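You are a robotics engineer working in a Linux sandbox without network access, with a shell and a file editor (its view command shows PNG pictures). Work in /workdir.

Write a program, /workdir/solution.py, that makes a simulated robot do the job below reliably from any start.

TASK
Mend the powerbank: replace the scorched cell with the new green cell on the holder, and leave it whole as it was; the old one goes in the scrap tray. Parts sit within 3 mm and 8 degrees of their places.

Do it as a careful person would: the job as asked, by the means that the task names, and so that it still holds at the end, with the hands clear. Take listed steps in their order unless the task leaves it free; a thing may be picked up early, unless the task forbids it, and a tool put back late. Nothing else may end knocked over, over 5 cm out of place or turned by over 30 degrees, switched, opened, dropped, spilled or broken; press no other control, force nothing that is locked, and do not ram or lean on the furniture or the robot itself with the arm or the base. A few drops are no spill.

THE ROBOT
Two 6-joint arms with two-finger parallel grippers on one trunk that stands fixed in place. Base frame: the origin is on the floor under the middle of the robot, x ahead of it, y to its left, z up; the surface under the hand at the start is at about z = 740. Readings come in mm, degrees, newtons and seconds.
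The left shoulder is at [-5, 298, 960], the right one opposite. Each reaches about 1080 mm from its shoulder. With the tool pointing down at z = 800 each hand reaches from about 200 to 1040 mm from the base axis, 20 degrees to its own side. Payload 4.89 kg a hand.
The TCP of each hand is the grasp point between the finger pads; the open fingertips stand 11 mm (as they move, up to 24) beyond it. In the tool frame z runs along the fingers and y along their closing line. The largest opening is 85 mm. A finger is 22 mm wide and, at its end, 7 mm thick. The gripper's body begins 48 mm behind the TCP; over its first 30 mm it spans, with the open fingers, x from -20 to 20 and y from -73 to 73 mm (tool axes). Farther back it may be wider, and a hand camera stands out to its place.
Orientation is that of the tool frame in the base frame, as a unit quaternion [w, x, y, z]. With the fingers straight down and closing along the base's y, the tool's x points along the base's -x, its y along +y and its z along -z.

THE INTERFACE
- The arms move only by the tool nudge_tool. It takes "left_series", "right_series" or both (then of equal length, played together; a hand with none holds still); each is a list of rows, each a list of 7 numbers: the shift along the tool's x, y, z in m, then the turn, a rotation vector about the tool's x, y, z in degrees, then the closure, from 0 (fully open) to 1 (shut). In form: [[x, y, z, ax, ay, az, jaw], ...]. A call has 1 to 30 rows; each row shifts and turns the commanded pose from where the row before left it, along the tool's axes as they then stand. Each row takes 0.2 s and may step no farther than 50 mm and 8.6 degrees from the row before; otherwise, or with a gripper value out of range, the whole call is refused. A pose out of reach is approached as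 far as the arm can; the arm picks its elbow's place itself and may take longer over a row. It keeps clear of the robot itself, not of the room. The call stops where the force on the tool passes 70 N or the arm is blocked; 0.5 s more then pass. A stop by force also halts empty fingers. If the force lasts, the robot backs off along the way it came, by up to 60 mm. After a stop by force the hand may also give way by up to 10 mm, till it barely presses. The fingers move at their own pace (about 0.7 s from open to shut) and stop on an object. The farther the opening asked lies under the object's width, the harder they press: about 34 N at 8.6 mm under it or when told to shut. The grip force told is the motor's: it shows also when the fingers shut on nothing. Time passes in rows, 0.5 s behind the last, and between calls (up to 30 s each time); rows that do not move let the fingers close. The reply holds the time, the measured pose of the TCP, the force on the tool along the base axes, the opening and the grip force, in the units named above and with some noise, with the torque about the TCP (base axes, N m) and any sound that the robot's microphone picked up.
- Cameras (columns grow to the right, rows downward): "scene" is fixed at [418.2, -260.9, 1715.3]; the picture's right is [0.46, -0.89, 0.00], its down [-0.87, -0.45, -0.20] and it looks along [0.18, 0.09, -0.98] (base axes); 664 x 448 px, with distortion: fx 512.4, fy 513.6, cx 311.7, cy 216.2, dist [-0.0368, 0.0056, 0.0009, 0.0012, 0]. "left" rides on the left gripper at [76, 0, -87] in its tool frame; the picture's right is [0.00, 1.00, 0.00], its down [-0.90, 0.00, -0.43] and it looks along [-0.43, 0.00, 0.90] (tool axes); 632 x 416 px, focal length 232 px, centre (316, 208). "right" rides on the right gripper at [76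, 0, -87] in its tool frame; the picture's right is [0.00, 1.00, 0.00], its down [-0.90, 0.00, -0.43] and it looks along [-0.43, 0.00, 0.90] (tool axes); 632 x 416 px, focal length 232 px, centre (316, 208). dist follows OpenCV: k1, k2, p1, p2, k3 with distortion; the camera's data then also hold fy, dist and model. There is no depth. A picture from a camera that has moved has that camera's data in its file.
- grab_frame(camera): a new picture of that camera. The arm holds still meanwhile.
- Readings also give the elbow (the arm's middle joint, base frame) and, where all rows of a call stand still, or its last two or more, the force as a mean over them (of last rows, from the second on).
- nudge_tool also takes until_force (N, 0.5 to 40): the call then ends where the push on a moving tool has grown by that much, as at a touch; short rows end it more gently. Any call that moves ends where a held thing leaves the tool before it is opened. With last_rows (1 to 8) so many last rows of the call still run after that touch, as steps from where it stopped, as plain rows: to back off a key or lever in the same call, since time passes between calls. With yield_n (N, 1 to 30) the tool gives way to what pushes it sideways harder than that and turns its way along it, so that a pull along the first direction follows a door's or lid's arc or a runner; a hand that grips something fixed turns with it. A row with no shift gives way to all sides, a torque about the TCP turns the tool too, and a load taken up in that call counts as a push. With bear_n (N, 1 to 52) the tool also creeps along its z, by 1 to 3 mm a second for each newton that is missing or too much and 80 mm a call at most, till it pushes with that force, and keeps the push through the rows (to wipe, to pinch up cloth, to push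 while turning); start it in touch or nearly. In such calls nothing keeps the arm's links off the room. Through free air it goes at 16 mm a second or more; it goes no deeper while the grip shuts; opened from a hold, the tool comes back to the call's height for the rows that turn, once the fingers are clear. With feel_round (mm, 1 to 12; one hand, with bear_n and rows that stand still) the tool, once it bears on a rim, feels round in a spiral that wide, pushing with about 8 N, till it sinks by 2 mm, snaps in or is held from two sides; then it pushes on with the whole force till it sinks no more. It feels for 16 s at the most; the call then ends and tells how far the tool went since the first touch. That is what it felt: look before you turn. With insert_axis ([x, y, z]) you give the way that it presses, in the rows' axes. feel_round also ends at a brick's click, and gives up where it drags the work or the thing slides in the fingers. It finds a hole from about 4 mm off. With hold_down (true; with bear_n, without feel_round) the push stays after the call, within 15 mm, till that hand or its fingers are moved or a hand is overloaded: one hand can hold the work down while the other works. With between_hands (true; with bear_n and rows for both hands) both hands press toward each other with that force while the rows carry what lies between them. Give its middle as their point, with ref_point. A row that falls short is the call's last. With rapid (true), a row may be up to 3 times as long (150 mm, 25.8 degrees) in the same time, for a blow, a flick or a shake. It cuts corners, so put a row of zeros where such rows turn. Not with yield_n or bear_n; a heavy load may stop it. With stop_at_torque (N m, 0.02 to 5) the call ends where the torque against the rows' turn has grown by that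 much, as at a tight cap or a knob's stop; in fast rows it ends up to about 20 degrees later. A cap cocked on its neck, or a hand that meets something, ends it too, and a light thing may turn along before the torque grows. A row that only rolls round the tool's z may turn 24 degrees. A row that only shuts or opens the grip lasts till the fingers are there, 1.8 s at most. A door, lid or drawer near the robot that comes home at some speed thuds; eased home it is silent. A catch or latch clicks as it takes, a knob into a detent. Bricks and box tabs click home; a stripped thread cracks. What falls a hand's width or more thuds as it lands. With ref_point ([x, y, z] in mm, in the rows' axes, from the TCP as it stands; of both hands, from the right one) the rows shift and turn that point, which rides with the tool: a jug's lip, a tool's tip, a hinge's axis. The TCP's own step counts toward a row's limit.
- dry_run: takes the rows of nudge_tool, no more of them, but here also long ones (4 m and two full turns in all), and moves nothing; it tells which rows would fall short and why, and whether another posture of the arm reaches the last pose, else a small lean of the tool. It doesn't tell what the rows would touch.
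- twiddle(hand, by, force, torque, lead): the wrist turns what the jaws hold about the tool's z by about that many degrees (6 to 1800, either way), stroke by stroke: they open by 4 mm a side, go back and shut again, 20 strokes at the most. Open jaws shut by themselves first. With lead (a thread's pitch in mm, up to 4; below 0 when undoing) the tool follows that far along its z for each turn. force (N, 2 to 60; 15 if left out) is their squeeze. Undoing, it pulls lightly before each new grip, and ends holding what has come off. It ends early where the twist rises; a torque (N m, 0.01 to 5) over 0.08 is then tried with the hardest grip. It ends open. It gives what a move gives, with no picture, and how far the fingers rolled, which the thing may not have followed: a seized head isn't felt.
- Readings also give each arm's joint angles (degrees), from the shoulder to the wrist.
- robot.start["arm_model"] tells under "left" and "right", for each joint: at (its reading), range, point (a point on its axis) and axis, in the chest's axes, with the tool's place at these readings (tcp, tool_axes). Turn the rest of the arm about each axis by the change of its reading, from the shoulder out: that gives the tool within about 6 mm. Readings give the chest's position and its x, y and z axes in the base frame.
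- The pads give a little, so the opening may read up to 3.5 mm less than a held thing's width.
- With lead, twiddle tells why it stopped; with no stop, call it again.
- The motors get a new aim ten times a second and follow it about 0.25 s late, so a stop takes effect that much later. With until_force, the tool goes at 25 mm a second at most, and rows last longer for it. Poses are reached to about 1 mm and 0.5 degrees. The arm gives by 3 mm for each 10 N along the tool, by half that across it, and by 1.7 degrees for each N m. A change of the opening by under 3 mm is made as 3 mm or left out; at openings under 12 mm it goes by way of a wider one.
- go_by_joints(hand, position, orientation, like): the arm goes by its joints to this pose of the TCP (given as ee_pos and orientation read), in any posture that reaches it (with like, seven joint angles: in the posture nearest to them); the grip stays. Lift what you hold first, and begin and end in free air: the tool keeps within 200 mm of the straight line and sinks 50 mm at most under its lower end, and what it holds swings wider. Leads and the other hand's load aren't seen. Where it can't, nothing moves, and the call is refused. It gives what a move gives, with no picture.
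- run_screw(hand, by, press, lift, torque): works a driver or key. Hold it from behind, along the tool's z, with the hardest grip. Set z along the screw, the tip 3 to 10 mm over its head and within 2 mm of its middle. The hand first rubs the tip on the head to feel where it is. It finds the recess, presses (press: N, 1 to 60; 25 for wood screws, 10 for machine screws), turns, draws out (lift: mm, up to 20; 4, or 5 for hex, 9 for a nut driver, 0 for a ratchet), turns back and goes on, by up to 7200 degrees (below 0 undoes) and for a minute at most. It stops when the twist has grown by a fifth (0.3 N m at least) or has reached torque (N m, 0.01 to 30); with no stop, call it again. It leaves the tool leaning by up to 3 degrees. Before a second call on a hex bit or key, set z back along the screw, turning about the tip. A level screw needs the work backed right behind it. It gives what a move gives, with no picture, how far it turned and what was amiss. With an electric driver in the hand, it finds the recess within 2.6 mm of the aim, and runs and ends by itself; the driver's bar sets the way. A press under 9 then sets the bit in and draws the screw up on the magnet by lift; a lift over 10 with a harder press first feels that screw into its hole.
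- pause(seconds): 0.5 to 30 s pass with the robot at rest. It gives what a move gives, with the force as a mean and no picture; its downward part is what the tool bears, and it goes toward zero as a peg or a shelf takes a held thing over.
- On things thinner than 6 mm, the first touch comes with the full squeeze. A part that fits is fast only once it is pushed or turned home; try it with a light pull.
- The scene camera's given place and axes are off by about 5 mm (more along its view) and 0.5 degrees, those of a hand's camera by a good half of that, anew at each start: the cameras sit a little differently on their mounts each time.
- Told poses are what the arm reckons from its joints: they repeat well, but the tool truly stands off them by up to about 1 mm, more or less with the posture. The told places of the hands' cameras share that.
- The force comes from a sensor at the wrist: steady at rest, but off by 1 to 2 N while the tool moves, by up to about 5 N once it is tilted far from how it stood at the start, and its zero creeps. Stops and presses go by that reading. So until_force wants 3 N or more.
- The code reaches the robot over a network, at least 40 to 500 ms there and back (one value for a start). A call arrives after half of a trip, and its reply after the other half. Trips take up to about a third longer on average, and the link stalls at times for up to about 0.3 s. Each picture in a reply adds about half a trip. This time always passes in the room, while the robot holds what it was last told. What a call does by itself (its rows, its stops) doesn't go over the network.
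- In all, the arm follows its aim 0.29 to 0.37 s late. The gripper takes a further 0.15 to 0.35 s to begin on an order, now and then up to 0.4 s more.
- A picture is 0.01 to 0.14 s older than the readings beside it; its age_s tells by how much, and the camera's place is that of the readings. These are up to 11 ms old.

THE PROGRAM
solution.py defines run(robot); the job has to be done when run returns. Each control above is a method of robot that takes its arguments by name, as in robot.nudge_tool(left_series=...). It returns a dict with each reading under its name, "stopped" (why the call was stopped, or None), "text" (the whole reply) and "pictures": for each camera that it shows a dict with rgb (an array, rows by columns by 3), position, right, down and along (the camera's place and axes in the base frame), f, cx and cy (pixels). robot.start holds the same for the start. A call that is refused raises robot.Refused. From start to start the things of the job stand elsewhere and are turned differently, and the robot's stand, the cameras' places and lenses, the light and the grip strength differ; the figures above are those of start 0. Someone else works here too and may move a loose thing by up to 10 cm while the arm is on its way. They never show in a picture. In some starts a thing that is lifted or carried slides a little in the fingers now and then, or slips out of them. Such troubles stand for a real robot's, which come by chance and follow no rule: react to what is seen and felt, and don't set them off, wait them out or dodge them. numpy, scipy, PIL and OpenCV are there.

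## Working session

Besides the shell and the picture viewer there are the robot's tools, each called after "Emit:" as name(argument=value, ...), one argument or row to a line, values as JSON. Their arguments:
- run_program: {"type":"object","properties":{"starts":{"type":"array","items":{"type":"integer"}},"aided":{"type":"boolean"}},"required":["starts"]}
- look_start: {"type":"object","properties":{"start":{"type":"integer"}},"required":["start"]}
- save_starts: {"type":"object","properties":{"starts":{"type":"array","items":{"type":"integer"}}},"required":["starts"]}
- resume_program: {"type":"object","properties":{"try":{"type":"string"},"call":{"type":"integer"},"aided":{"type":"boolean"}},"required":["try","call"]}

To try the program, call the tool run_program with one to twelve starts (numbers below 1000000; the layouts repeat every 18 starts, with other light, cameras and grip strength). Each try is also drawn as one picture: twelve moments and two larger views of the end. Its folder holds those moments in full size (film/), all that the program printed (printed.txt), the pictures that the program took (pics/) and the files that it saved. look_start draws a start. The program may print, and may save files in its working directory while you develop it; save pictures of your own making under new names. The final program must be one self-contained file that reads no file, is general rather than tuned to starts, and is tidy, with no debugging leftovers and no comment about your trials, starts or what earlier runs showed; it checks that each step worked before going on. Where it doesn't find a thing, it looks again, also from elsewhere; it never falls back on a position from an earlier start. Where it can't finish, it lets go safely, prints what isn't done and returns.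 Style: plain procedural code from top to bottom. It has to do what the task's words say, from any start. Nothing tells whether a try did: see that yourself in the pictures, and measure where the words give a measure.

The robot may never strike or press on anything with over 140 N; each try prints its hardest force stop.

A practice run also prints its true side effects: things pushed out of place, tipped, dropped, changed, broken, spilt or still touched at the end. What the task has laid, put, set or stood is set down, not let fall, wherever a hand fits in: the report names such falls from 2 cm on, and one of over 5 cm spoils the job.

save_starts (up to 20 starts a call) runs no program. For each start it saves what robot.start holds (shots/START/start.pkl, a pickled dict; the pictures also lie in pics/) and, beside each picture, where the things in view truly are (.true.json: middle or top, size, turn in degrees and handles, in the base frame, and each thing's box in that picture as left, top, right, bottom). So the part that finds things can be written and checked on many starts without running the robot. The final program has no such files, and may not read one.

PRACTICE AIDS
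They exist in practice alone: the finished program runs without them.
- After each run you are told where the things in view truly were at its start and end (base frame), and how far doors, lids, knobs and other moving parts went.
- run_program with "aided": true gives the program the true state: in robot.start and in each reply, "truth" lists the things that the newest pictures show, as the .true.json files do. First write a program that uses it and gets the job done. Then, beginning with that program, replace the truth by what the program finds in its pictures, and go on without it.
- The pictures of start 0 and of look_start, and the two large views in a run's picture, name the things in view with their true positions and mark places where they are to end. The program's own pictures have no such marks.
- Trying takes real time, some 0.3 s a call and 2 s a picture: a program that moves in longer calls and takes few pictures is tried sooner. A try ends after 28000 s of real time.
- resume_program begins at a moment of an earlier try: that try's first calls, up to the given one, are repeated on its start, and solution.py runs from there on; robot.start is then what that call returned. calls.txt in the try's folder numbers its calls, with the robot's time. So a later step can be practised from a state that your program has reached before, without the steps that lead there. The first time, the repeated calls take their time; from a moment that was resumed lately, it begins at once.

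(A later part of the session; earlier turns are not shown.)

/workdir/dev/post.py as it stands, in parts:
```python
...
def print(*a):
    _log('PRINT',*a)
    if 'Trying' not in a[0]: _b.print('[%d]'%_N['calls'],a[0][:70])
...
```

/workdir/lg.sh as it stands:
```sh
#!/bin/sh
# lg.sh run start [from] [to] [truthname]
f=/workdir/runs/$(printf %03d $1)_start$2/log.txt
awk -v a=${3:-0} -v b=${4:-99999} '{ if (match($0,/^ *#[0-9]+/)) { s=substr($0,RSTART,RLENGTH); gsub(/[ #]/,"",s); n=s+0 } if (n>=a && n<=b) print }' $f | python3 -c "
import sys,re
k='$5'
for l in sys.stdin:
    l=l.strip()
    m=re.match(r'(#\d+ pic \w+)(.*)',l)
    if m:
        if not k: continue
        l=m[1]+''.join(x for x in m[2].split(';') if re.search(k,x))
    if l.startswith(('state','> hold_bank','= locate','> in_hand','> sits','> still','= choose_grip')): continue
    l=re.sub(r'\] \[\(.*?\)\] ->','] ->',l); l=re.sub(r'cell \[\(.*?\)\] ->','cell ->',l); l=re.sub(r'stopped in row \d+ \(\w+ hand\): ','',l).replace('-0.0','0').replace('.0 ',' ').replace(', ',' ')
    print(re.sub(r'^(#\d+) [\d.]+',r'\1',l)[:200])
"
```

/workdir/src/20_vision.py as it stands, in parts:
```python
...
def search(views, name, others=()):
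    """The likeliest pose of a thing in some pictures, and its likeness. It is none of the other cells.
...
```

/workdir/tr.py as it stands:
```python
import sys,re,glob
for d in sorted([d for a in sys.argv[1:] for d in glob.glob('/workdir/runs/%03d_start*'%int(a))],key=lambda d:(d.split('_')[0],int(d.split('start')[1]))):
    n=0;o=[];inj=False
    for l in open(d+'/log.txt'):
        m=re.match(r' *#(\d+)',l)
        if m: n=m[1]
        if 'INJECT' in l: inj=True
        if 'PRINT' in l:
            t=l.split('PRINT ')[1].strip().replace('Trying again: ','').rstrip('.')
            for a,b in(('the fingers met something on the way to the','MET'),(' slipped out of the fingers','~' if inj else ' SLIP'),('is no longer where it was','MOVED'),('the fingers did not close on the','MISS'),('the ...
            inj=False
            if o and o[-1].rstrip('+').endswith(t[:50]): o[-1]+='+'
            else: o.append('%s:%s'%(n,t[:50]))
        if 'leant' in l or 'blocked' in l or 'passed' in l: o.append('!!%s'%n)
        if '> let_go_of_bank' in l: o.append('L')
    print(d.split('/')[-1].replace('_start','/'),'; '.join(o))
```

Emit:
run_program(
  starts=[36,37,38,39,40,41],
  aided=true,
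)

```text
start 36: the program ran to its end; ended at 265 s after 186 calls; force stops 0; side effects: none; picture: runs/022_start36/film.png
truly, at the start (base frame, mm): powerbank middle [500.0, -126.0, 755.0], turned -74.0 degrees; green cell middle [661.0, -405.0, 749.0], turned 96.0 degrees; powerbank lid middle [504.0, -142.0, 758.0], turned -74.0 degrees; scrap tray top [697.0, -275.0, 743.0], turned -178.0 degrees; holder middle [507.0, -272.0, 747.0], turned -93.0 degrees; black charger box middle [505.0, 140.0, 753.0], turned -96.0 degrees; orange cable box middle [625.0, 140.0, 749.0], turned -96.0 degrees; scrap tray middle [697.0, -275.0, 754.0], turned 2.0 degrees; brown mailer right inner wall middle [515.0, 241.0, 741.0], turned to 0.0 degrees (shut 90.0, open 0.0); brown mailer right wall top middle [515.0, 275.0, 741.0], turned to 0.0 degrees (shut 90.0, open 0.0); brown mailer right outer wall middle [515.0, 310.0, 741.0], turned to -0.0 degrees (shut 90.0, open 0.0)
truly, at the end (base frame, mm): powerbank middle [501.0, -126.0, 755.0], turned -74.0 degrees; powerbank lid middle [506.0, -143.0, 758.0], turned -74.0 degrees; scorched cell middle [697.0, -275.0, 753.0], turned -89.0 degrees; scrap tray top [697.0, -275.0, 743.0], turned -178.0 degrees; holder middle [507.0, -272.0, 747.0], turned -93.0 degrees; brown mailer right inner wall middle [515.0, 241.0, 741.0], turned to 0.0 degrees (shut 90.0, open 0.0); black charger box middle [505.0, 140.0, 753.0], turned -96.0 degrees; brown mailer right wall top middle [515.0, 275.0, 741.0], turned to 0.0 degrees (shut 90.0, open 0.0); scrap tray middle [697.0, -275.0, 754.0], turned 2.0 degrees; brown mailer right outer wall middle [515.0, 310.0, 741.0], turned to -0.0 degrees (shut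 90.0, open 0.0); brown mailer right front ear middle [426.0, 319.0, 741.0], turned to -0.0 degrees (shut 90.0, open 0.0); brown mailer right back ear middle [604.0, 319.0, 741.0], turned to -0.0 degrees (shut 90.0, open 0.0); orange cable box middle [625.0, 140.0, 749.0], turned -96.0 degrees; brown mailer middle [515.0, 440.0, 741.0], turned -90.0 degrees; brown mailer front wall middle [425.0, 440.0, 741.0], turned to 0.0 degrees (shut 90.0, open 0.0); brown mailer right lid wing middle [695.0, 330.0, 741.0], turned to 0.0 degrees (shut 90.0, open 0.0)
truly, parts that move: brown mailer right inner wall turns from 90 (shut) to 0 (open) degrees: 0 at the start, 0 to 0 on the way, 0 at the end; brown mailer right wall top turns from 90 (shut) to 0 (open) degrees: 0 at the start, 0 to 0 on the way, 0 at the end; brown mailer right outer wall turns from 90 (shut) to 0 (open) degrees: -0 at the start, -0 to -0 on the way, -0 at the end; brown mailer right front ear turns from 90 (shut) to 0 (open) degrees: -0 at the start, -0 to -0 on the way, -0 at the end; brown mailer right back ear turns from 90 (shut) to 0 (open) degrees: -0 at the start, -0 to -0 on the way, -0 at the end; brown mailer front wall turns from 90 (shut) to 0 (open) degrees: 0 at the start, 0 to 0 on the way, 0 at the end; brown mailer right lid wing turns from 90 (shut) to 0 (open) degrees: 0 at the start, 0 to 0 on the way, 0 at the end; brown mailer back wall turns from 90 (shut) to 0 (open) degrees: -0 at the start, -0 to -0 on the way, -0 at the end
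[185] The powerbank is mended.

start 37: the program ran to its end; ended at 397 s after 241 calls; force stops 0; side effects: none; picture: runs/022_start37/film.png
truly, at the start (base frame, mm): powerbank middle [697.0, -29.0, 755.0], turned -77.0 degrees; green cell middle [630.0, -196.0, 749.0], turned 11.0 degrees; powerbank lid middle [700.0, -46.0, 758.0], turned -77.0 degrees; scrap tray top [807.0, -206.0, 743.0], turned 129.0 degrees; black charger box middle [655.0, 140.0, 753.0], turned -96.0 degrees; holder middle [638.0, -381.0, 747.0], turned -78.0 degrees; brown mailer right inner wall middle [665.0, 241.0, 741.0], turned to 0.0 degrees (shut 90.0, open 0.0); brown mailer right wall top middle [665.0, 275.0, 741.0], turned to 0.0 degrees (shut 90.0, open 0.0); brown mailer right front ear middle [576.0, 319.0, 741.0], turned to -0.0 degrees (shut 90.0, open 0.0); brown mailer right outer wall middle [665.0, 310.0, 741.0], turned to -0.0 degrees (shut 90.0, open 0.0); scrap tray middle [807.0, -206.0, 754.0], turned -51.0 degrees; orange cable box middle [775.0, 140.0, 749.0], turned -96.0 degrees; brown mailer right back ear middle [754.0, 319.0, 741.0], turned to -0.0 degrees (shut 90.0, open 0.0); brown mailer front wall middle [575.0, 440.0, 741.0], turned to 0.0 degrees (shut 90.0, open 0.0); brown mailer middle [665.0, 440.0, 741.0], turned -90.0 degrees; brown mailer right lid wing middle [845.0, 330.0, 741.0], turned to 0.0 degrees (shut 90.0, open 0.0)
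truly, at the end (base frame, mm): powerbank middle [698.0, -29.0, 755.0], turned -77.0 degrees; powerbank lid middle [701.0, -45.0, 758.0], turned -77.0 degrees; scorched cell middle [807.0, -205.0, 753.0], turned -50.0 degrees; scrap tray top [807.0, -206.0, 743.0], turned 129.0 degrees; scrap tray middle [807.0, -206.0, 754.0], turned -51.0 degrees; black charger box middle [655.0, 140.0, 753.0], turned -96.0 degrees; orange cable box middle [775.0, 140.0, 749.0], turned -96.0 degrees; brown mailer right front ear middle [576.0, 319.0, 741.0], turned to -0.0 degrees (shut 90.0, open 0.0); brown mailer right inner wall middle [665.0, 241.0, 741.0], turned to 0.0 degrees (shut 90.0, open 0.0); brown mailer right wall top middle [665.0, 275.0, 741.0], turned to 0.0 degrees (shut 90.0, open 0.0); brown mailer right outer wall middle [665.0, 310.0, 741.0], turned to -0.0 degrees (shut 90.0, open 0.0); brown mailer front wall middle [575.0, 440.0, 741.0], turned to 0.0 degrees (shut 90.0, open 0.0); holder middle [638.0, -381.0, 747.0], turned -78.0 degrees; powerbank leaflet middle [1063.0, -211.0, 873.0], turned -88.0 degrees; brown mailer middle [665.0, 440.0, 741.0], turned -90.0 degrees; brown mailer right back ear middle [754.0, 319.0, 741.0], turned to -0.0 degrees (shut 90.0, open 0.0)
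truly, parts that move: brown mailer right inner wall turns from 90 (shut) to 0 (open) degrees: 0 at the start, 0 to 0 on the way, 0 at the end; brown mailer right wall top turns from 90 (shut) to 0 (open) degrees: 0 at the start, 0 to 0 on the way, 0 at the end; brown mailer right front ear turns from 90 (shut) to 0 (open) degrees: -0 at the start, -0 to -0 on the way, -0 at the end; brown mailer right outer wall turns from 90 (shut) to 0 (open) degrees: -0 at the start, -0 to -0 on the way, -0 at the end; brown mailer right back ear turns from 90 (shut) to 0 (open) degrees: -0 at the start, -0 to -0 on the way, -0 at the end; brown mailer front wall turns from 90 (shut) to 0 (open) degrees: 0 at the start, 0 to 0 on the way, 0 at the end; brown mailer right lid wing turns from 90 (shut) to 0 (open) degrees: 0 at the start, 0 to 0 on the way, 0 at the end; brown mailer left front ear turns from 90 (shut) to 0 (open) degrees: -0 at the start, -0 to -0 on the way, -0 at the end
[240] The powerbank is mended.

start 38: the program ran to its end; ended at 351 s after 208 calls; force stops 0; side effects: none; picture: runs/022_start38/film.png
truly, at the start (base frame, mm): powerbank middle [734.0, -213.0, 755.0], turned -75.0 degrees; green cell middle [652.0, -273.0, 749.0], turned 91.0 degrees; powerbank lid middle [738.0, -229.0, 758.0], turned -75.0 degrees; scrap tray top [732.0, -429.0, 743.0], turned 91.0 degrees; holder middle [551.0, -386.0, 747.0], turned -97.0 degrees; black charger box middle [605.0, 90.0, 753.0], turned -96.0 degrees; brown mailer right inner wall middle [615.0, 191.0, 741.0], turned to 0.0 degrees (shut 90.0, open 0.0); brown mailer right wall top middle [615.0, 225.0, 741.0], turned to 0.0 degrees (shut 90.0, open 0.0); orange cable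 box middle [725.0, 90.0, 749.0], turned -96.0 degrees; brown mailer right outer wall middle [615.0, 260.0, 741.0], turned to -0.0 degrees (shut 90.0, open 0.0); brown mailer right front ear middle [526.0, 269.0, 741.0], turned to -0.0 degrees (shut 90.0, open 0.0); scrap tray middle [732.0, -429.0, 754.0], turned -89.0 degrees; brown mailer right back ear middle [704.0, 269.0, 741.0], turned to -0.0 degrees (shut 90.0, open 0.0)
truly, at the end (base frame, mm): powerbank middle [734.0, -213.0, 755.0], turned -75.0 degrees; powerbank lid middle [739.0, -230.0, 758.0], turned -75.0 degrees; scorched cell middle [730.0, -429.0, 753.0], turned -89.0 degrees; scrap tray top [732.0, -429.0, 743.0], turned 91.0 degrees; powerbank leaflet middle [932.0, -340.0, 873.0], turned -90.0 degrees; scrap tray middle [732.0, -429.0, 754.0], turned -89.0 degrees; brown mailer right front ear middle [526.0, 269.0, 741.0], turned to -0.0 degrees (shut 90.0, open 0.0); holder middle [551.0, -386.0, 747.0], turned -97.0 degrees; brown mailer right wall top middle [615.0, 225.0, 741.0], turned to 0.0 degrees (shut 90.0, open 0.0); brown mailer right outer wall middle [615.0, 260.0, 741.0], turned to -0.0 degrees (shut 90.0, open 0.0); brown mailer right inner wall middle [615.0, 191.0, 741.0], turned to 0.0 degrees (shut 90.0, open 0.0); brown mailer front wall middle [525.0, 390.0, 741.0], turned to 0.0 degrees (shut 90.0, open 0.0); black charger box middle [605.0, 90.0, 753.0], turned -96.0 degrees; brown mailer middle [615.0, 390.0, 741.0], turned -90.0 degrees; brown mailer right back ear middle [704.0, 269.0, 741.0], turned to -0.0 degrees (shut 90.0, open 0.0); orange cable box middle [725.0, 90.0, 749.0], turned -96.0 degrees
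truly, parts that move: brown mailer right inner wall turns from 90 (shut) to 0 (open) degrees: 0 at the start, 0 to 0 on the way, 0 at the end; brown mailer right wall top turns from 90 (shut) to 0 (open) degrees: 0 at the start, 0 to 0 on the way, 0 at the end; brown mailer right outer wall turns from 90 (shut) to 0 (open) degrees: -0 at the start, -0 to -0 on the way, -0 at the end; brown mailer right front ear turns from 90 (shut) to 0 (open) degrees: -0 at the start, -0 to -0 on the way, -0 at the end; brown mailer right back ear turns from 90 (shut) to 0 (open) degrees: -0 at the start, -0 to -0 on the way, -0 at the end; brown mailer front wall turns from 90 (shut) to 0 (open) degrees: 0 at the start, 0 to 0 on the way, 0 at the end; brown mailer back wall turns from 90 (shut) to 0 (open) degrees: -0 at the start, -0 to -0 on the way, -0 at the end; brown mailer left front ear turns from 90 (shut) to 0 (open) degrees: -0 at the start, -0 to -0 on the way, -0 at the end
[207] The powerbank is mended.

start 39: the program ran to its end; ended at 323 s after 187 calls; force stops 0; side effects: none; picture: runs/022_start39/film.png
truly, at the start (base frame, mm): powerbank middle [608.0, -210.0, 755.0], turned -91.0 degrees; green cell middle [509.0, -304.0, 749.0], turned -107.0 degrees; powerbank lid middle [608.0, -227.0, 758.0], turned -91.0 degrees; scrap tray top [679.0, -388.0, 743.0], turned 86.0 degrees; black charger box middle [555.0, 40.0, 753.0], turned -96.0 degrees; orange cable box middle [675.0, 40.0, 749.0], turned -96.0 degrees; holder middle [501.0, -424.0, 747.0], turned -118.0 degrees; brown mailer right inner wall middle [565.0, 141.0, 741.0], turned to 0.0 degrees (shut 90.0, open 0.0); brown mailer right wall top middle [565.0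, 175.0, 741.0], turned to 0.0 degrees (shut 90.0, open 0.0); brown mailer right outer wall middle [565.0, 210.0, 741.0], turned to -0.0 degrees (shut 90.0, open 0.0); brown mailer right front ear middle [476.0, 219.0, 741.0], turned to -0.0 degrees (shut 90.0, open 0.0); brown mailer right back ear middle [654.0, 219.0, 741.0], turned to -0.0 degrees (shut 90.0, open 0.0); scrap tray middle [679.0, -388.0, 754.0], turned -94.0 degrees; brown mailer right lid wing middle [745.0, 230.0, 741.0], turned to 0.0 degrees (shut 90.0, open 0.0); brown mailer middle [565.0, 340.0, 741.0], turned -90.0 degrees; brown mailer front wall middle [475.0, 340.0, 741.0], turned to 0.0 degrees (shut 90.0, open 0.0)
truly, at the end (base frame, mm): powerbank middle [608.0, -210.0, 755.0], turned -91.0 degrees; powerbank lid middle [608.0, -227.0, 758.0], turned -91.0 degrees; scorched cell middle [678.0, -389.0, 753.0], turned -93.0 degrees; scrap tray top [679.0, -388.0, 743.0], turned 86.0 degrees; scrap tray middle [679.0, -388.0, 754.0], turned -94.0 degrees; brown mailer right front ear middle [476.0, 219.0, 741.0], turned to -0.0 degrees (shut 90.0, open 0.0); holder middle [501.0, -424.0, 747.0], turned -118.0 degrees; brown mailer right outer wall middle [565.0, 210.0, 741.0], turned to -0.0 degrees (shut 90.0, open 0.0); brown mailer front wall middle [475.0, 340.0, 741.0], turned to 0.0 degrees (shut 90.0, open 0.0); brown mailer middle [565.0, 340.0, 741.0], turned -90.0 degrees; brown mailer right back ear middle [654.0, 219.0, 741.0], turned to -0.0 degrees (shut 90.0, open 0.0); black charger box middle [555.0, 40.0, 753.0], turned -96.0 degrees; powerbank leaflet middle [942.0, -288.0, 873.0], turned -96.0 degrees; orange cable box middle [675.0, 40.0, 749.0], turned -96.0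 degrees; brown mailer back wall middle [656.0, 340.0, 741.0], turned to -0.0 degrees (shut 90.0, open 0.0); brown mailer left outer wall middle [565.0, 470.0, 741.0], turned to -0.0 degrees (shut 90.0, open 0.0)
truly, parts that move: brown mailer right inner wall turns from 90 (shut) to 0 (open) degrees: 0 at the start, 0 to 0 on the way, 0 at the end; brown mailer right wall top turns from 90 (shut) to 0 (open) degrees: 0 at the start, 0 to 0 on the way, 0 at the end; brown mailer right outer wall turns from 90 (shut) to 0 (open) degrees: -0 at the start, -0 to -0 on the way, -0 at the end; brown mailer right front ear turns from 90 (shut) to 0 (open) degrees: -0 at the start, -0 to -0 on the way, -0 at the end; brown mailer right back ear turns from 90 (shut) to 0 (open) degrees: -0 at the start, -0 to -0 on the way, -0 at the end; brown mailer right lid wing turns from 90 (shut) to 0 (open) degrees: 0 at the start, 0 to 0 on the way, 0 at the end; brown mailer front wall turns from 90 (shut) to 0 (open) degrees: 0 at the start, 0 to 0 on the way, 0 at the end; brown mailer back wall turns from 90 (shut) to 0 (open) degrees: -0 at the start, -0 to -0 on the way, -0 at the end
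[186] The powerbank is mended.

start 40: the program ran to its end; ended at 355 s after 242 calls; force stops 0; side effects: none; picture: runs/022_start40/film.png
truly, at the start (base frame, mm): powerbank middle [788.0, -145.0, 755.0], turned -128.0 degrees; green cell middle [625.0, -452.0, 749.0], turned -79.0 degrees; powerbank lid middle [777.0, -158.0, 758.0], turned -128.0 degrees; scrap tray top [807.0, -380.0, 743.0], turned 104.0 degrees; black charger box middle [655.0, 140.0, 753.0], turned -96.0 degrees; holder middle [611.0, -277.0, 747.0], turned -85.0 degrees; brown mailer right inner wall middle [665.0, 241.0, 741.0], turned to 0.0 degrees (shut 90.0, open 0.0); orange cable box middle [775.0, 140.0, 749.0], turned -96.0 degrees; brown mailer right wall top middle [665.0, 275.0, 741.0], turned to 0.0 degrees (shut 90.0, open 0.0); brown mailer right front ear middle [576.0, 319.0, 741.0], turned to -0.0 degrees (shut 90.0, open 0.0); brown mailer right outer wall middle [665.0, 310.0, 741.0], turned to -0.0 degrees (shut 90.0, open 0.0)
truly, at the end (base frame, mm): powerbank middle [789.0, -145.0, 755.0], turned -128.0 degrees; powerbank lid middle [778.0, -158.0, 758.0], turned -128.0 degrees; scorched cell middle [807.0, -381.0, 753.0], turned -121.0 degrees; scrap tray top [807.0, -380.0, 743.0], turned 104.0 degrees; scrap tray middle [807.0, -380.0, 754.0], turned -76.0 degrees; powerbank leaflet middle [1050.0, -260.0, 873.0], turned -97.0 degrees; holder middle [611.0, -277.0, 747.0], turned -85.0 degrees; orange cable box middle [775.0, 140.0, 749.0], turned -96.0 degrees
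truly, parts that move: brown mailer right inner wall turns from 90 (shut) to 0 (open) degrees: 0 at the start, 0 to 0 on the way, 0 at the end; brown mailer right wall top turns from 90 (shut) to 0 (open) degrees: 0 at the start, 0 to 0 on the way, 0 at the end; brown mailer right front ear turns from 90 (shut) to 0 (open) degrees: -0 at the start, -0 to -0 on the way, -0 at the end; brown mailer right outer wall turns from 90 (shut) to 0 (open) degrees: -0 at the start, -0 to -0 on the way, -0 at the end; brown mailer front wall turns from 90 (shut) to 0 (open) degrees: 0 at the start, 0 to 0 on the way, 0 at the end; brown mailer right back ear turns from 90 (shut) to 0 (open) degrees: -0 at the start, -0 to -0 on the way, -0 at the end; brown mailer left front ear turns from 90 (shut) to 0 (open) degrees: -0 at the start, -0 to -0 on the way, -0 at the end; brown mailer back wall turns from 90 (shut) to 0 (open) degrees: -0 at the start, -0 to -0 on the way, -0 at the end
[241] The powerbank is mended.

start 41: the program ran to its end; ended at 289 s after 188 calls; force stops 0; side effects: none; picture: runs/022_start41/film.png
truly, at the start (base frame, mm): powerbank middle [536.0, -156.0, 755.0], turned -76.0 degrees; green cell middle [455.0, -339.0, 749.0], turned -91.0 degrees; powerbank lid middle [540.0, -172.0, 758.0], turned -76.0 degrees; scrap tray top [716.0, -111.0, 743.0], turned -43.0 degrees; holder middle [641.0, -371.0, 747.0], turned -60.0 degrees; black charger box middle [555.0, 140.0, 753.0], turned -96.0 degrees; orange cable box middle [675.0, 140.0, 749.0], turned -96.0 degrees; scrap tray middle [716.0, -111.0, 754.0], turned 137.0 degrees; brown mailer right inner wall middle [565.0, 241.0, 741.0], turned to 0.0 degrees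 (shut 90.0, open 0.0); brown mailer right wall top middle [565.0, 275.0, 741.0], turned to 0.0 degrees (shut 90.0, open 0.0)
truly, at the end (base frame, mm): powerbank middle [536.0, -156.0, 755.0], turned -76.0 degrees; powerbank lid middle [540.0, -172.0, 758.0], turned -76.0 degrees; scorched cell middle [715.0, -112.0, 753.0], turned -88.0 degrees; scrap tray top [716.0, -111.0, 743.0], turned -43.0 degrees; scrap tray middle [716.0, -111.0, 754.0], turned 137.0 degrees; holder middle [641.0, -371.0, 747.0], turned -60.0 degrees; brown mailer right front ear middle [476.0, 319.0, 741.0], turned to -0.0 degrees (shut 90.0, open 0.0); brown mailer right inner wall middle [565.0, 241.0, 741.0], turned to 0.0 degrees (shut 90.0, open 0.0); black charger box middle [555.0, 140.0, 753.0], turned -96.0 degrees; brown mailer right wall top middle [565.0, 275.0, 741.0], turned to 0.0 degrees (shut 90.0, open 0.0); brown mailer right outer wall middle [565.0, 310.0, 741.0], turned to -0.0 degrees (shut 90.0, open 0.0); brown mailer right back ear middle [654.0, 319.0, 741.0], turned to -0.0 degrees (shut 90.0, open 0.0); brown mailer front wall middle [475.0, 440.0, 741.0], turned to 0.0 degrees (shut 90.0, open 0.0); orange cable box middle [675.0, 140.0, 749.0], turned -96.0 degrees; brown mailer middle [565.0, 440.0, 741.0], turned -90.0 degrees; brown mailer back wall middle [656.0, 440.0, 741.0], turned to -0.0 degrees (shut 90.0, open 0.0)
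truly, parts that move: brown mailer right inner wall turns from 90 (shut) to 0 (open) degrees: 0 at the start, 0 to 0 on the way, 0 at the end; brown mailer right wall top turns from 90 (shut) to 0 (open) degrees: 0 at the start, 0 to 0 on the way, 0 at the end; brown mailer right front ear turns from 90 (shut) to 0 (open) degrees: -0 at the start, -0 to -0 on the way, -0 at the end; brown mailer right outer wall turns from 90 (shut) to 0 (open) degrees: -0 at the start, -0 to -0 on the way, -0 at the end; brown mailer right back ear turns from 90 (shut) to 0 (open) degrees: -0 at the start, -0 to -0 on the way, -0 at the end; brown mailer front wall turns from 90 (shut) to 0 (open) degrees: 0 at the start, 0 to 0 on the way, 0 at the end; brown mailer back wall turns from 90 (shut) to 0 (open) degrees: -0 at the start, -0 to -0 on the way, -0 at the end; brown mailer right lid wing turns from 90 (shut) to 0 (open) degrees: 0 at the start, 0 to 0 on the way, 0 at the end
[187] The powerbank is mended.
```

```bash
cd /workdir && python3 tr.py 022
```

```text
022/36 L; L; 185:OK; L
022/37 L; L; 240:OK; L
022/38 L; 165:lid SLIP; L; 207:OK; L
022/39 L; L; 186:OK; L
022/40 L; L; 241:OK; L
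022/41 L; L; 187:OK; L
```

```bash
cd /workdir && cat > t8.py <<'E'
import glob,re,numpy as np
for d in sorted(glob.glob('runs/022_*')):
    out=[];step='';last=None
    for l in open(d+'/log.txt'):
        if '> persist' in l: step=l.split('persist ')[1].strip().replace('take_off','off').replace('put_in','in')[:9]
        m=re.match(r' *#(\d+) pic right',l)
        b=re.search(r' pb\[(.*?)\] (-?\d+)',l)
        if m and b:
            c=np.array(eval(b[1])); a=np.radians(int(b[2])); cur=[]
            for n,p,y,t in re.findall(r'(greence|cellcla)\[(.*?)\] (-?\d+) (\d+)',l):
                q=np.array(eval(p))-c
                if np.linalg.norm(q)<30: cur.append((n[0],round((-q[0]*np.sin(a)+q[1]*np.cos(a))/14),int(t)))
            cur.sort()
            if cur and cur!=last: out.append(step+':'+','.join('%s%d/%d'%x for x in cur)); last=cur
    print(d[-2:],' '.join(out))
E
python3 t8.py
```

```text
36 off clamp:c0/0,g1/4 find_scor:g1/4 scrap_old:g1/5 in new ce:g-1/8,g1/5 in new ce:g-1/7,g1/6 in clamp:g-1/8,g1/6 in clamp:c0/1,g-1/8,g1/6 in clamp:c0/0,g-1/10,g1/7 in lid:c0/0,g-1/11,g1/8 in lid:c0/0,g-1/11,g1/9 in lid:g-1/11,g1/9 in lid:g-1/11
37 off clamp:c0/0,g1/4 find_scor:g1/5 scrap_old:g1/11 in new ce:g-1/10,g1/11 in new ce:g-1/18,g1/11 in clamp:g-1/15,g1/11 in clamp:g-1/14,g1/11 in clamp:c0/2,g-1/14,g1/11 in clamp:c0/0,g-1/12,g1/11 in lid:c0/0,g-1/11,g1/11 in lid:g-1/11,g1/11 in lid:g-1/11
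38 off clamp:c0/0,g1/3 find_scor:g1/3 scrap_old:g1/4 scrap_old:g1/5 in new ce:g-1/8,g1/5 in new ce:g-1/2,g1/6 in clamp:g-1/2,g1/7 in clamp:c0/2,g-1/2,g1/7 in clamp:c0/0,g-1/5,g1/8 in lid:c0/0,g-1/6,g1/9 in lid:c0/0,g-1/6,g1/10 in lid:c0/0,g-1/34,g1/11 in lid:g-1/34
39 off clamp:c0/0,g1/5 find_scor:g1/5 scrap_old:g1/6 scrap_old:g1/7 in new ce:g1/8 in new ce:g-1/5,g1/9 in new ce:g-1/5,g1/11 in clamp:g-1/6,g1/11 in clamp:c0/1,g-1/6,g1/11 in clamp:c0/0,g-1/6,g1/11 in lid:c0/0,g-1/7,g1/11 in lid:c0/0,g-1/8,g1/11 in lid:g-1/8,g1/11 in lid:g-1/10
40 off clamp:c0/0,g1/2 find_scor:g1/3 scrap_old:g1/4 in new ce:g1/5 in new ce:g-1/21,g1/5 in new ce:g-1/11,g1/5 in clamp:g-1/11,g1/6 in clamp:c0/2,g-1/11,g1/6 in clamp:c0/0,g-1/11,g1/6 in lid:c0/0,g-1/11,g1/7 in lid:g-1/11,g1/7 in lid:g-1/11
41 off clamp:c0/0,g1/5 find_scor:g1/6 scrap_old:g1/7 in new ce:g1/8 in new ce:g1/9 in new ce:g-1/5,g1/10 in new ce:g-1/1,g1/11 in clamp:c0/2,g-1/1,g1/11 in clamp:c0/0,g-1/2,g1/11 in lid:g-1/2,g1/11 in lid:g-1/2
```

Emit:
run_program(
  starts=[42,43,44,45,46,47],
  aided=true,
)

```text
start 42: the program ran to its end; ended at 294 s after 188 calls; force stops 0; side effects: none; picture: runs/023_start42/film.png
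truly, at the start (base frame, mm): powerbank middle [774.0, -103.0, 755.0], turned -71.0 degrees; green cell middle [635.0, -294.0, 749.0], turned 102.0 degrees; powerbank lid middle [779.0, -119.0, 758.0], turned -71.0 degrees; scrap tray top [843.0, -276.0, 743.0], turned 13.0 degrees; black charger box middle [705.0, 140.0, 753.0], turned -96.0 degrees; holder middle [803.0, -429.0, 747.0], turned -86.0 degrees; brown mailer right inner wall middle [715.0, 241.0, 741.0], turned to 0.0 degrees (shut 90.0, open 0.0); brown mailer right front ear middle [626.0, 319.0, 741.0], turned to -0.0 degrees (shut 90.0, open 0.0); brown mailer right wall top middle [715.0, 275.0, 741.0], turned to 0.0 degrees (shut 90.0, open 0.0); scrap tray middle [843.0, -276.0, 754.0], turned -167.0 degrees; brown mailer right outer wall middle [715.0, 310.0, 741.0], turned to -0.0 degrees (shut 90.0, open 0.0); orange cable box middle [825.0, 140.0, 749.0], turned -96.0 degrees; brown mailer right back ear middle [804.0, 319.0, 741.0], turned to -0.0 degrees (shut 90.0, open 0.0)
truly, at the end (base frame, mm): powerbank middle [774.0, -103.0, 755.0], turned -71.0 degrees; powerbank lid middle [779.0, -119.0, 758.0], turned -71.0 degrees; scorched cell middle [843.0, -277.0, 753.0], turned -77.0 degrees; scrap tray top [843.0, -276.0, 743.0], turned 13.0 degrees; scrap tray middle [843.0, -276.0, 754.0], turned -167.0 degrees; powerbank leaflet middle [1052.0, -179.0, 873.0], turned -89.0 degrees; orange cable box middle [825.0, 140.0, 749.0], turned -96.0 degrees; black charger box middle [705.0, 140.0, 753.0], turned -96.0 degrees; holder middle [803.0, -429.0, 747.0], turned -86.0 degrees; brown mailer right inner wall middle [715.0, 241.0, 741.0], turned to 0.0 degrees (shut 90.0,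 open 0.0); brown mailer right wall top middle [715.0, 275.0, 741.0], turned to 0.0 degrees (shut 90.0, open 0.0); brown mailer right outer wall middle [715.0, 310.0, 741.0], turned to -0.0 degrees (shut 90.0, open 0.0); brown mailer middle [715.0, 440.0, 741.0], turned -90.0 degrees; brown mailer right back ear middle [804.0, 319.0, 741.0], turned to -0.0 degrees (shut 90.0, open 0.0)
truly, parts that move: brown mailer right inner wall turns from 90 (shut) to 0 (open) degrees: 0 at the start, 0 to 0 on the way, 0 at the end; brown mailer right front ear turns from 90 (shut) to 0 (open) degrees: -0 at the start, -0 to -0 on the way, -0 at the end; brown mailer right wall top turns from 90 (shut) to 0 (open) degrees: 0 at the start, 0 to 0 on the way, 0 at the end; brown mailer right outer wall turns from 90 (shut) to 0 (open) degrees: -0 at the start, -0 to -0 on the way, -0 at the end; brown mailer right back ear turns from 90 (shut) to 0 (open) degrees: -0 at the start, -0 to -0 on the way, -0 at the end; brown mailer front wall turns from 90 (shut) to 0 (open) degrees: 0 at the start, 0 to 0 on the way, 0 at the end; brown mailer left front ear turns from 90 (shut) to 0 (open) degrees: -0 at the start, -0 to -0 on the way, -0 at the end; brown mailer right lid wing turns from 90 (shut) to 0 (open) degrees: 0 at the start, 0 to 0 on the way, 0 at the end
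[187] The powerbank is mended.

start 43: the program ran to its end; ended at 322 s after 222 calls; force stops 0; side effects: none; picture: runs/023_start43/film.png
truly, at the start (base frame, mm): powerbank middle [576.0, -111.0, 755.0], turned -157.0 degrees; green cell middle [417.0, -186.0, 749.0], turned -98.0 degrees; powerbank lid middle [560.0, -118.0, 758.0], turned -157.0 degrees; scrap tray top [663.0, -375.0, 743.0], turned 99.0 degrees; holder middle [473.0, -365.0, 747.0], turned -72.0 degrees; orange cable box middle [625.0, 140.0, 749.0], turned -96.0 degrees; black charger box middle [505.0, 140.0, 753.0], turned -96.0 degrees; brown mailer right inner wall middle [515.0, 241.0, 741.0], turned to 0.0 degrees (shut 90.0, open 0.0); scrap tray middle [663.0, -375.0, 754.0], turned -81.0 degrees; brown mailer right wall top middle [515.0, 275.0, 741.0], turned to 0.0 degrees (shut 90.0, open 0.0); brown mailer right back ear middle [604.0, 319.0, 741.0], turned to -0.0 degrees (shut 90.0, open 0.0); brown mailer right outer wall middle [515.0, 310.0, 741.0], turned to -0.0 degrees (shut 90.0, open 0.0); brown mailer right lid wing middle [695.0, 330.0, 741.0], turned to 0.0 degrees (shut 90.0, open 0.0); brown mailer right front ear middle [426.0, 319.0, 741.0], turned to -0.0 degrees (shut 90.0, open 0.0)
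truly, at the end (base frame, mm): powerbank middle [576.0, -111.0, 755.0], turned -157.0 degrees; powerbank lid middle [561.0, -117.0, 758.0], turned -157.0 degrees; scorched cell middle [658.0, -372.0, 753.0], turned -126.0 degrees; scrap tray top [663.0, -375.0, 743.0], turned 99.0 degrees; brown mailer right inner wall middle [515.0, 241.0, 741.0], turned to 0.0 degrees (shut 90.0, open 0.0); black charger box middle [505.0, 140.0, 753.0], turned -96.0 degrees; brown mailer right wall top middle [515.0, 275.0, 741.0], turned to 0.0 degrees (shut 90.0, open 0.0); brown mailer right outer wall middle [515.0, 310.0, 741.0], turned to -0.0 degrees (shut 90.0, open 0.0); powerbank leaflet middle [852.0, -180.0, 873.0], turned -87.0 degrees; brown mailer right front ear middle [426.0, 319.0, 741.0], turned to -0.0 degrees (shut 90.0, open 0.0); scrap tray middle [663.0, -375.0, 754.0], turned -81.0 degrees; holder middle [473.0, -365.0, 747.0], turned -72.0 degrees; brown mailer right back ear middle [604.0, 319.0, 741.0], turned to -0.0 degrees (shut 90.0, open 0.0); orange cable box middle [625.0, 140.0, 749.0], turned -96.0 degrees; brown mailer middle [515.0, 440.0, 741.0], turned -90.0 degrees; brown mailer front wall middle [425.0, 440.0, 741.0], turned to 0.0 degrees (shut 90.0, open 0.0)
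truly, parts that move: brown mailer right inner wall turns from 90 (shut) to 0 (open) degrees: 0 at the start, 0 to 0 on the way, 0 at the end; brown mailer right wall top turns from 90 (shut) to 0 (open) degrees: 0 at the start, 0 to 0 on the way, 0 at the end; brown mailer right back ear turns from 90 (shut) to 0 (open) degrees: -0 at the start, -0 to -0 on the way, -0 at the end; brown mailer right outer wall turns from 90 (shut) to 0 (open) degrees: -0 at the start, -0 to -0 on the way, -0 at the end; brown mailer right lid wing turns from 90 (shut) to 0 (open) degrees: 0 at the start, 0 to 0 on the way, 0 at the end; brown mailer right front ear turns from 90 (shut) to 0 (open) degrees: -0 at the start, -0 to -0 on the way, -0 at the end; brown mailer front wall turns from 90 (shut) to 0 (open) degrees: 0 at the start, 0 to 0 on the way, 0 at the end; brown mailer back wall turns from 90 (shut) to 0 (open) degrees: -0 at the start, -0 to -0 on the way, -0 at the end
[221] The powerbank is mended.

start 44: the program ran to its end; ended at 324 s after 225 calls; force stops 0; side effects: none; picture: runs/023_start44/film.png
truly, at the start (base frame, mm): powerbank middle [804.0, -223.0, 755.0], turned -117.0 degrees; green cell middle [624.0, -152.0, 749.0], turned -81.0 degrees; powerbank lid middle [796.0, -238.0, 758.0], turned -117.0 degrees; scrap tray top [789.0, -405.0, 743.0], turned 77.0 degrees; black charger box middle [655.0, 90.0, 753.0], turned -96.0 degrees; brown mailer right inner wall middle [665.0, 191.0, 741.0], turned to 0.0 degrees (shut 90.0, open 0.0); holder middle [596.0, -401.0, 747.0], turned -67.0 degrees; brown mailer right wall top middle [665.0, 225.0, 741.0], turned to 0.0 degrees (shut 90.0, open 0.0); brown mailer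 right front ear middle [576.0, 269.0, 741.0], turned to -0.0 degrees (shut 90.0, open 0.0); brown mailer right outer wall middle [665.0, 260.0, 741.0], turned to -0.0 degrees (shut 90.0, open 0.0); orange cable box middle [775.0, 90.0, 749.0], turned -96.0 degrees; brown mailer right back ear middle [754.0, 269.0, 741.0], turned to -0.0 degrees (shut 90.0, open 0.0); brown mailer front wall middle [575.0, 390.0, 741.0], turned to 0.0 degrees (shut 90.0, open 0.0); brown mailer middle [665.0, 390.0, 741.0], turned -90.0 degrees; scrap tray middle [789.0, -405.0, 754.0], turned -103.0 degrees; brown mailer right lid wing middle [845.0, 280.0, 741.0], turned to 0.0 degrees (shut 90.0, open 0.0)
truly, at the end (base frame, mm): powerbank middle [805.0, -223.0, 755.0], turned -117.0 degrees; powerbank lid middle [797.0, -238.0, 758.0], turned -117.0 degrees; scorched cell middle [789.0, -405.0, 753.0], turned -103.0 degrees; scrap tray top [789.0, -405.0, 743.0], turned 77.0 degrees; scrap tray middle [789.0, -405.0, 754.0], turned -103.0 degrees; powerbank leaflet middle [1026.0, -171.0, 873.0], turned -76.0 degrees; holder middle [596.0, -401.0, 747.0], turned -67.0 degrees; black charger box middle [655.0, 90.0, 753.0], turned -96.0 degrees; orange cable box middle [775.0, 90.0, 749.0], turned -96.0 degrees
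truly, parts that move: brown mailer right inner wall turns from 90 (shut) to 0 (open) degrees: 0 at the start, 0 to 0 on the way, 0 at the end; brown mailer right wall top turns from 90 (shut) to 0 (open) degrees: 0 at the start, 0 to 0 on the way, 0 at the end; brown mailer right front ear turns from 90 (shut) to 0 (open) degrees: -0 at the start, -0 to -0 on the way, -0 at the end; brown mailer right outer wall turns from 90 (shut) to 0 (open) degrees: -0 at the start, -0 to -0 on the way, -0 at the end; brown mailer right back ear turns from 90 (shut) to 0 (open) degrees: -0 at the start, -0 to -0 on the way, -0 at the end; brown mailer front wall turns from 90 (shut) to 0 (open) degrees: 0 at the start, 0 to 0 on the way, 0 at the end; brown mailer right lid wing turns from 90 (shut) to 0 (open) degrees: 0 at the start, 0 to 0 on the way, 0 at the end; brown mailer left front ear turns from 90 (shut) to 0 (open) degrees: -0 at the start, -0 to -0 on the way, -0 at the end
[224] The powerbank is mended.

start 45: the program ran to its end; ended at 333 s after 224 calls; force stops 0; side effects: none; picture: runs/023_start45/film.png
truly, at the start (base frame, mm): powerbank middle [604.0, -125.0, 755.0], turned -91.0 degrees; green cell middle [747.0, -172.0, 749.0], turned 15.0 degrees; powerbank lid middle [604.0, -142.0, 758.0], turned -91.0 degrees; scrap tray top [763.0, -364.0, 743.0], turned 89.0 degrees; holder middle [584.0, -366.0, 747.0], turned -111.0 degrees; scrap tray middle [763.0, -364.0, 754.0], turned -91.0 degrees; black charger box middle [605.0, 140.0, 753.0], turned -96.0 degrees; orange cable box middle [725.0, 140.0, 749.0], turned -96.0 degrees; brown mailer right inner wall middle [615.0, 241.0, 741.0], turned to 0.0 degrees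 (shut 90.0, open 0.0); brown mailer right wall top middle [615.0, 275.0, 741.0], turned to 0.0 degrees (shut 90.0, open 0.0); brown mailer right outer wall middle [615.0, 310.0, 741.0], turned to -0.0 degrees (shut 90.0, open 0.0); brown mailer right front ear middle [526.0, 319.0, 741.0], turned to -0.0 degrees (shut 90.0, open 0.0); brown mailer right back ear middle [704.0, 319.0, 741.0], turned to -0.0 degrees (shut 90.0, open 0.0)
truly, at the end (base frame, mm): powerbank middle [603.0, -126.0, 755.0], turned -91.0 degrees; powerbank lid middle [603.0, -143.0, 758.0], turned -90.0 degrees; scorched cell middle [763.0, -365.0, 753.0], turned -91.0 degrees; scrap tray top [763.0, -364.0, 743.0], turned 89.0 degrees; holder middle [584.0, -366.0, 747.0], turned -111.0 degrees; black charger box middle [605.0, 140.0, 753.0], turned -96.0 degrees; scrap tray middle [763.0, -364.0, 754.0], turned -91.0 degrees; orange cable box middle [725.0, 140.0, 749.0], turned -96.0 degrees; powerbank leaflet middle [987.0, -167.0, 873.0], turned -97.0 degrees
truly, parts that move: brown mailer right inner wall turns from 90 (shut) to 0 (open) degrees: 0 at the start, 0 to 0 on the way, 0 at the end; brown mailer right wall top turns from 90 (shut) to 0 (open) degrees: 0 at the start, 0 to 0 on the way, 0 at the end; brown mailer right outer wall turns from 90 (shut) to 0 (open) degrees: -0 at the start, -0 to -0 on the way, -0 at the end; brown mailer right front ear turns from 90 (shut) to 0 (open) degrees: -0 at the start, -0 to -0 on the way, -0 at the end; brown mailer right back ear turns from 90 (shut) to 0 (open) degrees: -0 at the start, -0 to -0 on the way, -0 at the end; brown mailer front wall turns from 90 (shut) to 0 (open) degrees: 0 at the start, 0 to 0 on the way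, 0 at the end; brown mailer back wall turns from 90 (shut) to 0 (open) degrees: -0 at the start, -0 to -0 on the way, -0 at the end; brown mailer right lid wing turns from 90 (shut) to 0 (open) degrees: 0 at the start, 0 to 0 on the way, 0 at the end
[223] The powerbank is mended.

start 46: the program ran to its end; ended at 360 s after 225 calls; force stops 0; side effects: none; picture: runs/023_start46/film.png
truly, at the start (base frame, mm): powerbank middle [837.0, -13.0, 755.0], turned -27.0 degrees; green cell middle [637.0, -313.0, 749.0], turned -156.0 degrees; powerbank lid middle [852.0, -20.0, 758.0], turned -27.0 degrees; scrap tray top [755.0, -180.0, 743.0], turned 97.0 degrees; holder middle [725.0, -398.0, 747.0], turned -103.0 degrees; brown mailer right front ear middle [626.0, 319.0, 741.0], turned to -0.0 degrees (shut 90.0, open 0.0); brown mailer right inner wall middle [715.0, 241.0, 741.0], turned to 0.0 degrees (shut 90.0, open 0.0); brown mailer right wall top middle [715.0, 275.0, 741.0], turned to 0.0 degrees (shut 90.0, open 0.0); black charger box middle [705.0, 140.0, 753.0], turned -96.0 degrees; brown mailer right outer wall middle [715.0, 310.0, 741.0], turned to -0.0 degrees (shut 90.0, open 0.0); scrap tray middle [755.0, -180.0, 754.0], turned -83.0 degrees; brown mailer front wall middle [625.0, 440.0, 741.0], turned to 0.0 degrees (shut 90.0, open 0.0); brown mailer right back ear middle [804.0, 319.0, 741.0], turned to -0.0 degrees (shut 90.0, open 0.0); brown mailer middle [715.0, 440.0, 741.0], turned -90.0 degrees; orange cable box middle [825.0, 140.0, 749.0], turned -96.0 degrees; brown mailer back wall middle [806.0, 440.0, 741.0], turned to -0.0 degrees (shut 90.0, open 0.0)
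truly, at the end (base frame, mm): powerbank middle [836.0, -12.0, 755.0], turned -27.0 degrees; powerbank lid middle [852.0, -20.0, 758.0], turned -27.0 degrees; scorched cell middle [755.0, -178.0, 753.0], turned -39.0 degrees; scrap tray top [755.0, -180.0, 743.0], turned 97.0 degrees; scrap tray middle [755.0, -180.0, 754.0], turned -83.0 degrees; orange cable box middle [825.0, 140.0, 749.0], turned -96.0 degrees; black charger box middle [705.0, 140.0, 753.0], turned -96.0 degrees; powerbank leaflet middle [1090.0, -211.0, 873.0], turned -104.0 degrees; brown mailer right inner wall middle [715.0, 241.0, 741.0], turned to 0.0 degrees (shut 90.0, open 0.0); holder middle [725.0, -398.0, 747.0], turned -103.0 degrees; brown mailer right back ear middle [804.0, 319.0, 741.0], turned to -0.0 degrees (shut 90.0, open 0.0); brown mailer right lid wing middle [895.0, 330.0, 741.0], turned to 0.0 degrees (shut 90.0, open 0.0)
truly, parts that move: brown mailer right front ear turns from 90 (shut) to 0 (open) degrees: -0 at the start, -0 to -0 on the way, -0 at the end; brown mailer right inner wall turns from 90 (shut) to 0 (open) degrees: 0 at the start, 0 to 0 on the way, 0 at the end; brown mailer right wall top turns from 90 (shut) to 0 (open) degrees: 0 at the start, 0 to 0 on the way, 0 at the end; brown mailer right outer wall turns from 90 (shut) to 0 (open) degrees: -0 at the start, -0 to -0 on the way, -0 at the end; brown mailer front wall turns from 90 (shut) to 0 (open) degrees: 0 at the start, 0 to 0 on the way, 0 at the end; brown mailer right back ear turns from 90 (shut) to 0 (open) degrees: -0 at the start, -0 to -0 on the way, -0 at the end; brown mailer back wall turns from 90 (shut) to 0 (open) degrees: -0 at the start, -0 to -0 on the way, -0 at the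 end; brown mailer left front ear turns from 90 (shut) to 0 (open) degrees: -0 at the start, -0 to -0 on the way, -0 at the end
[224] The powerbank is mended.

start 47: the program ran to its end; ended at 285 s after 192 calls; force stops 0; side effects: none; picture: runs/023_start47/film.png
truly, at the start (base frame, mm): powerbank middle [756.0, -106.0, 755.0], turned -75.0 degrees; green cell middle [599.0, -301.0, 752.0], turned 166.0 degrees; powerbank lid middle [761.0, -123.0, 758.0], turned -75.0 degrees; scrap tray top [606.0, -195.0, 743.0], turned -103.0 degrees; black charger box middle [605.0, 140.0, 753.0], turned -96.0 degrees; holder middle [639.0, -350.0, 747.0], turned -56.0 degrees; scrap tray middle [606.0, -195.0, 754.0], turned 77.0 degrees; orange cable box middle [725.0, 140.0, 749.0], turned -96.0 degrees; brown mailer right inner wall middle [615.0, 241.0, 741.0], turned to 0.0 degrees (shut 90.0, open 0.0); brown mailer right wall top middle [615.0, 275.0, 741.0], turned to 0.0 degrees (shut 90.0, open 0.0); brown mailer right outer wall middle [615.0, 310.0, 741.0], turned to -0.0 degrees (shut 90.0, open 0.0); brown mailer right front ear middle [526.0, 319.0, 741.0], turned to -0.0 degrees (shut 90.0, open 0.0); brown mailer right back ear middle [704.0, 319.0, 741.0], turned to -0.0 degrees (shut 90.0, open 0.0)
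truly, at the end (base frame, mm): powerbank middle [756.0, -106.0, 755.0], turned -75.0 degrees; powerbank lid middle [761.0, -123.0, 758.0], turned -75.0 degrees; scorched cell middle [601.0, -198.0, 753.0], turned -58.0 degrees; scrap tray top [606.0, -195.0, 743.0], turned -103.0 degrees; powerbank leaflet middle [974.0, -139.0, 873.0], turned -76.0 degrees; scrap tray middle [606.0, -195.0, 754.0], turned 77.0 degrees; black charger box middle [605.0, 140.0, 753.0], turned -96.0 degrees; holder middle [639.0, -350.0, 747.0], turned -56.0 degrees; brown mailer right inner wall middle [615.0, 241.0, 741.0], turned to 0.0 degrees (shut 90.0, open 0.0); orange cable box middle [725.0, 140.0, 749.0], turned -96.0 degrees
truly, parts that move: brown mailer right inner wall turns from 90 (shut) to 0 (open) degrees: 0 at the start, 0 to 0 on the way, 0 at the end; brown mailer right wall top turns from 90 (shut) to 0 (open) degrees: 0 at the start, 0 to 0 on the way, 0 at the end; brown mailer right outer wall turns from 90 (shut) to 0 (open) degrees: -0 at the start, -0 to -0 on the way, -0 at the end; brown mailer right front ear turns from 90 (shut) to 0 (open) degrees: -0 at the start, -0 to -0 on the way, -0 at the end; brown mailer right back ear turns from 90 (shut) to 0 (open) degrees: -0 at the start, -0 to -0 on the way, -0 at the end; brown mailer front wall turns from 90 (shut) to 0 (open) degrees: 0 at the start, 0 to 0 on the way, 0 at the end; brown mailer back wall turns from 90 (shut) to 0 (open) degrees: -0 at the start, -0 to -0 on the way, -0 at the end; brown mailer right lid wing turns from 90 (shut) to 0 (open) degrees: 0 at the start, 0 to 0 on the way, 0 at the end
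[191] The powerbank is mended.
```

```bash
cd /workdir && python3 tr.py 023
```

```text
023/42 L; L; 187:OK; L
023/43 L; L; 221:OK; L
023/44 L; L; 224:OK; L
023/45 L; 105:new cell SLIP; 117:new cell MOVED; L; 223:OK; L
023/46 L; L; 224:OK; L
023/47 L; L; 191:OK; L
```

```bash
cd /workdir && ./lg.sh 23 45 100 130 greence | grep -E 'pic right|PRINT|refine|left the' | sed 's/greence\[6[01][0-9] -14[0-9] 751\] -9[01] [0-9]*//' | cut -c1-110; python3 sm.py 022 023
```

```text
#105 r (746.4 -170.6 807.6 -165.5 0.1 0.1) F [0.4 0.8 0.6] w 0 26.1 the held thing left the tool; the commande
PRINT Trying again: the new cell slipped out of the fingers.
#109 pic right  greence[749 -170 749] 12 41
#111 pic right  greence[749 -170 749] 12 41
#113 pic right  greence[749 -170 749] 12 41
#115 pic right  greence[749 -170 749] 12 41
#117 pic right  greence[736 -223 749] 89 163
~ refine new cell [v117] d (0 0 0 0 0 0.0) like 0.00
PRINT Trying again: the new cell is no longer where it was.
#120 pic right  greence[736 -223 749] 89 163
#122 pic right  greence[736 -223 749] 89 163
#124 pic right  greence[736 -223 749] 89 163
#126 pic right  greence[736 -223 749] 89 163
#128 pic right  greence[736 -223 749] 89 163
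#130 pic right  greence[736 -223 749] 89 163
~ refine new cell [v130] d (0.1 -0.3 0 -0.1 0 0) like 0.75
022/36 OK re0 new@33.7 cla@36.1 F5 lid@30.2 F7 | si:old 0.60 he:new 0.67 st:new 0.73 si:good 0.76 | mv 0.8
022/37 OK re0 new@32.9 cla@35.0 F4 lid@30.4 F6 | si:good 0.52 he:new 0.54 st:new 0.71 si:new 0.72 | mv 1.2
022/38 OK re1 new@33.0 cla@41.5 F5 lid@36.7 F4 | he:new 0.70 st:new 0.77 si:old 0.79 si:good 0.80 | mv 1.1
022/39 OK re0 new@33.3 cla@37.9 F5 lid@30.4 F1 | he:new 0.55 si:old 0.68 st:new 0.72 si:new 0.74 | mv 0.5
022/40 OK re0 new@33.0 cla@38.4 F4 lid@29.7 F6 | he:new 0.62 st:new 0.72 si:new 0.75 si:good 0.76 | mv 0.4
022/41 OK re0 new@33.3 cla@35.4 F4 lid@30.8 F3 | he:new 0.51 si:good 0.55 st:new 0.71 si:new 0.72 | mv 0.7
023/42 OK re0 new@33.0 cla@34.9 F5 lid@30.0 F5 | he:new 0.65 si:old 0.71 he:clam 0.71 st:new 0.76 | mv 0.6
023/43 OK re0 new@33.4 cla@38.3 F7 lid@30.8 F4 | he:new 0.64 si:old 0.64 st:new 0.74 si:new 0.79 | mv 0.6
023/44 OK re0 new@33.5 cla@36.9 F4 lid@30.3 F6 | he:new 0.68 si:old 0.72 st:new 0.72 lo:new 0.79 | mv 0.6
023/45 OK re2 new@32.8 cla@37.6 F4 lid@30.3 F4 | st:new 0.00 he:new 0.66 si:old 0.68 si:good 0.77 | mv 0.4
023/46 OK re0 new@33.5 cla@34.7 F3 lid@33.7 F6 | he:new 0.61 st:new 0.69 si:old 0.70 lo:new 0.74 | mv 1.1
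023/47 OK re0 new@33.4 cla@38.0 F5 lid@30.0 F5 | he:new 0.62 si:good 0.70 st:new 0.71 si:old 0.73 | mv 0.5
```

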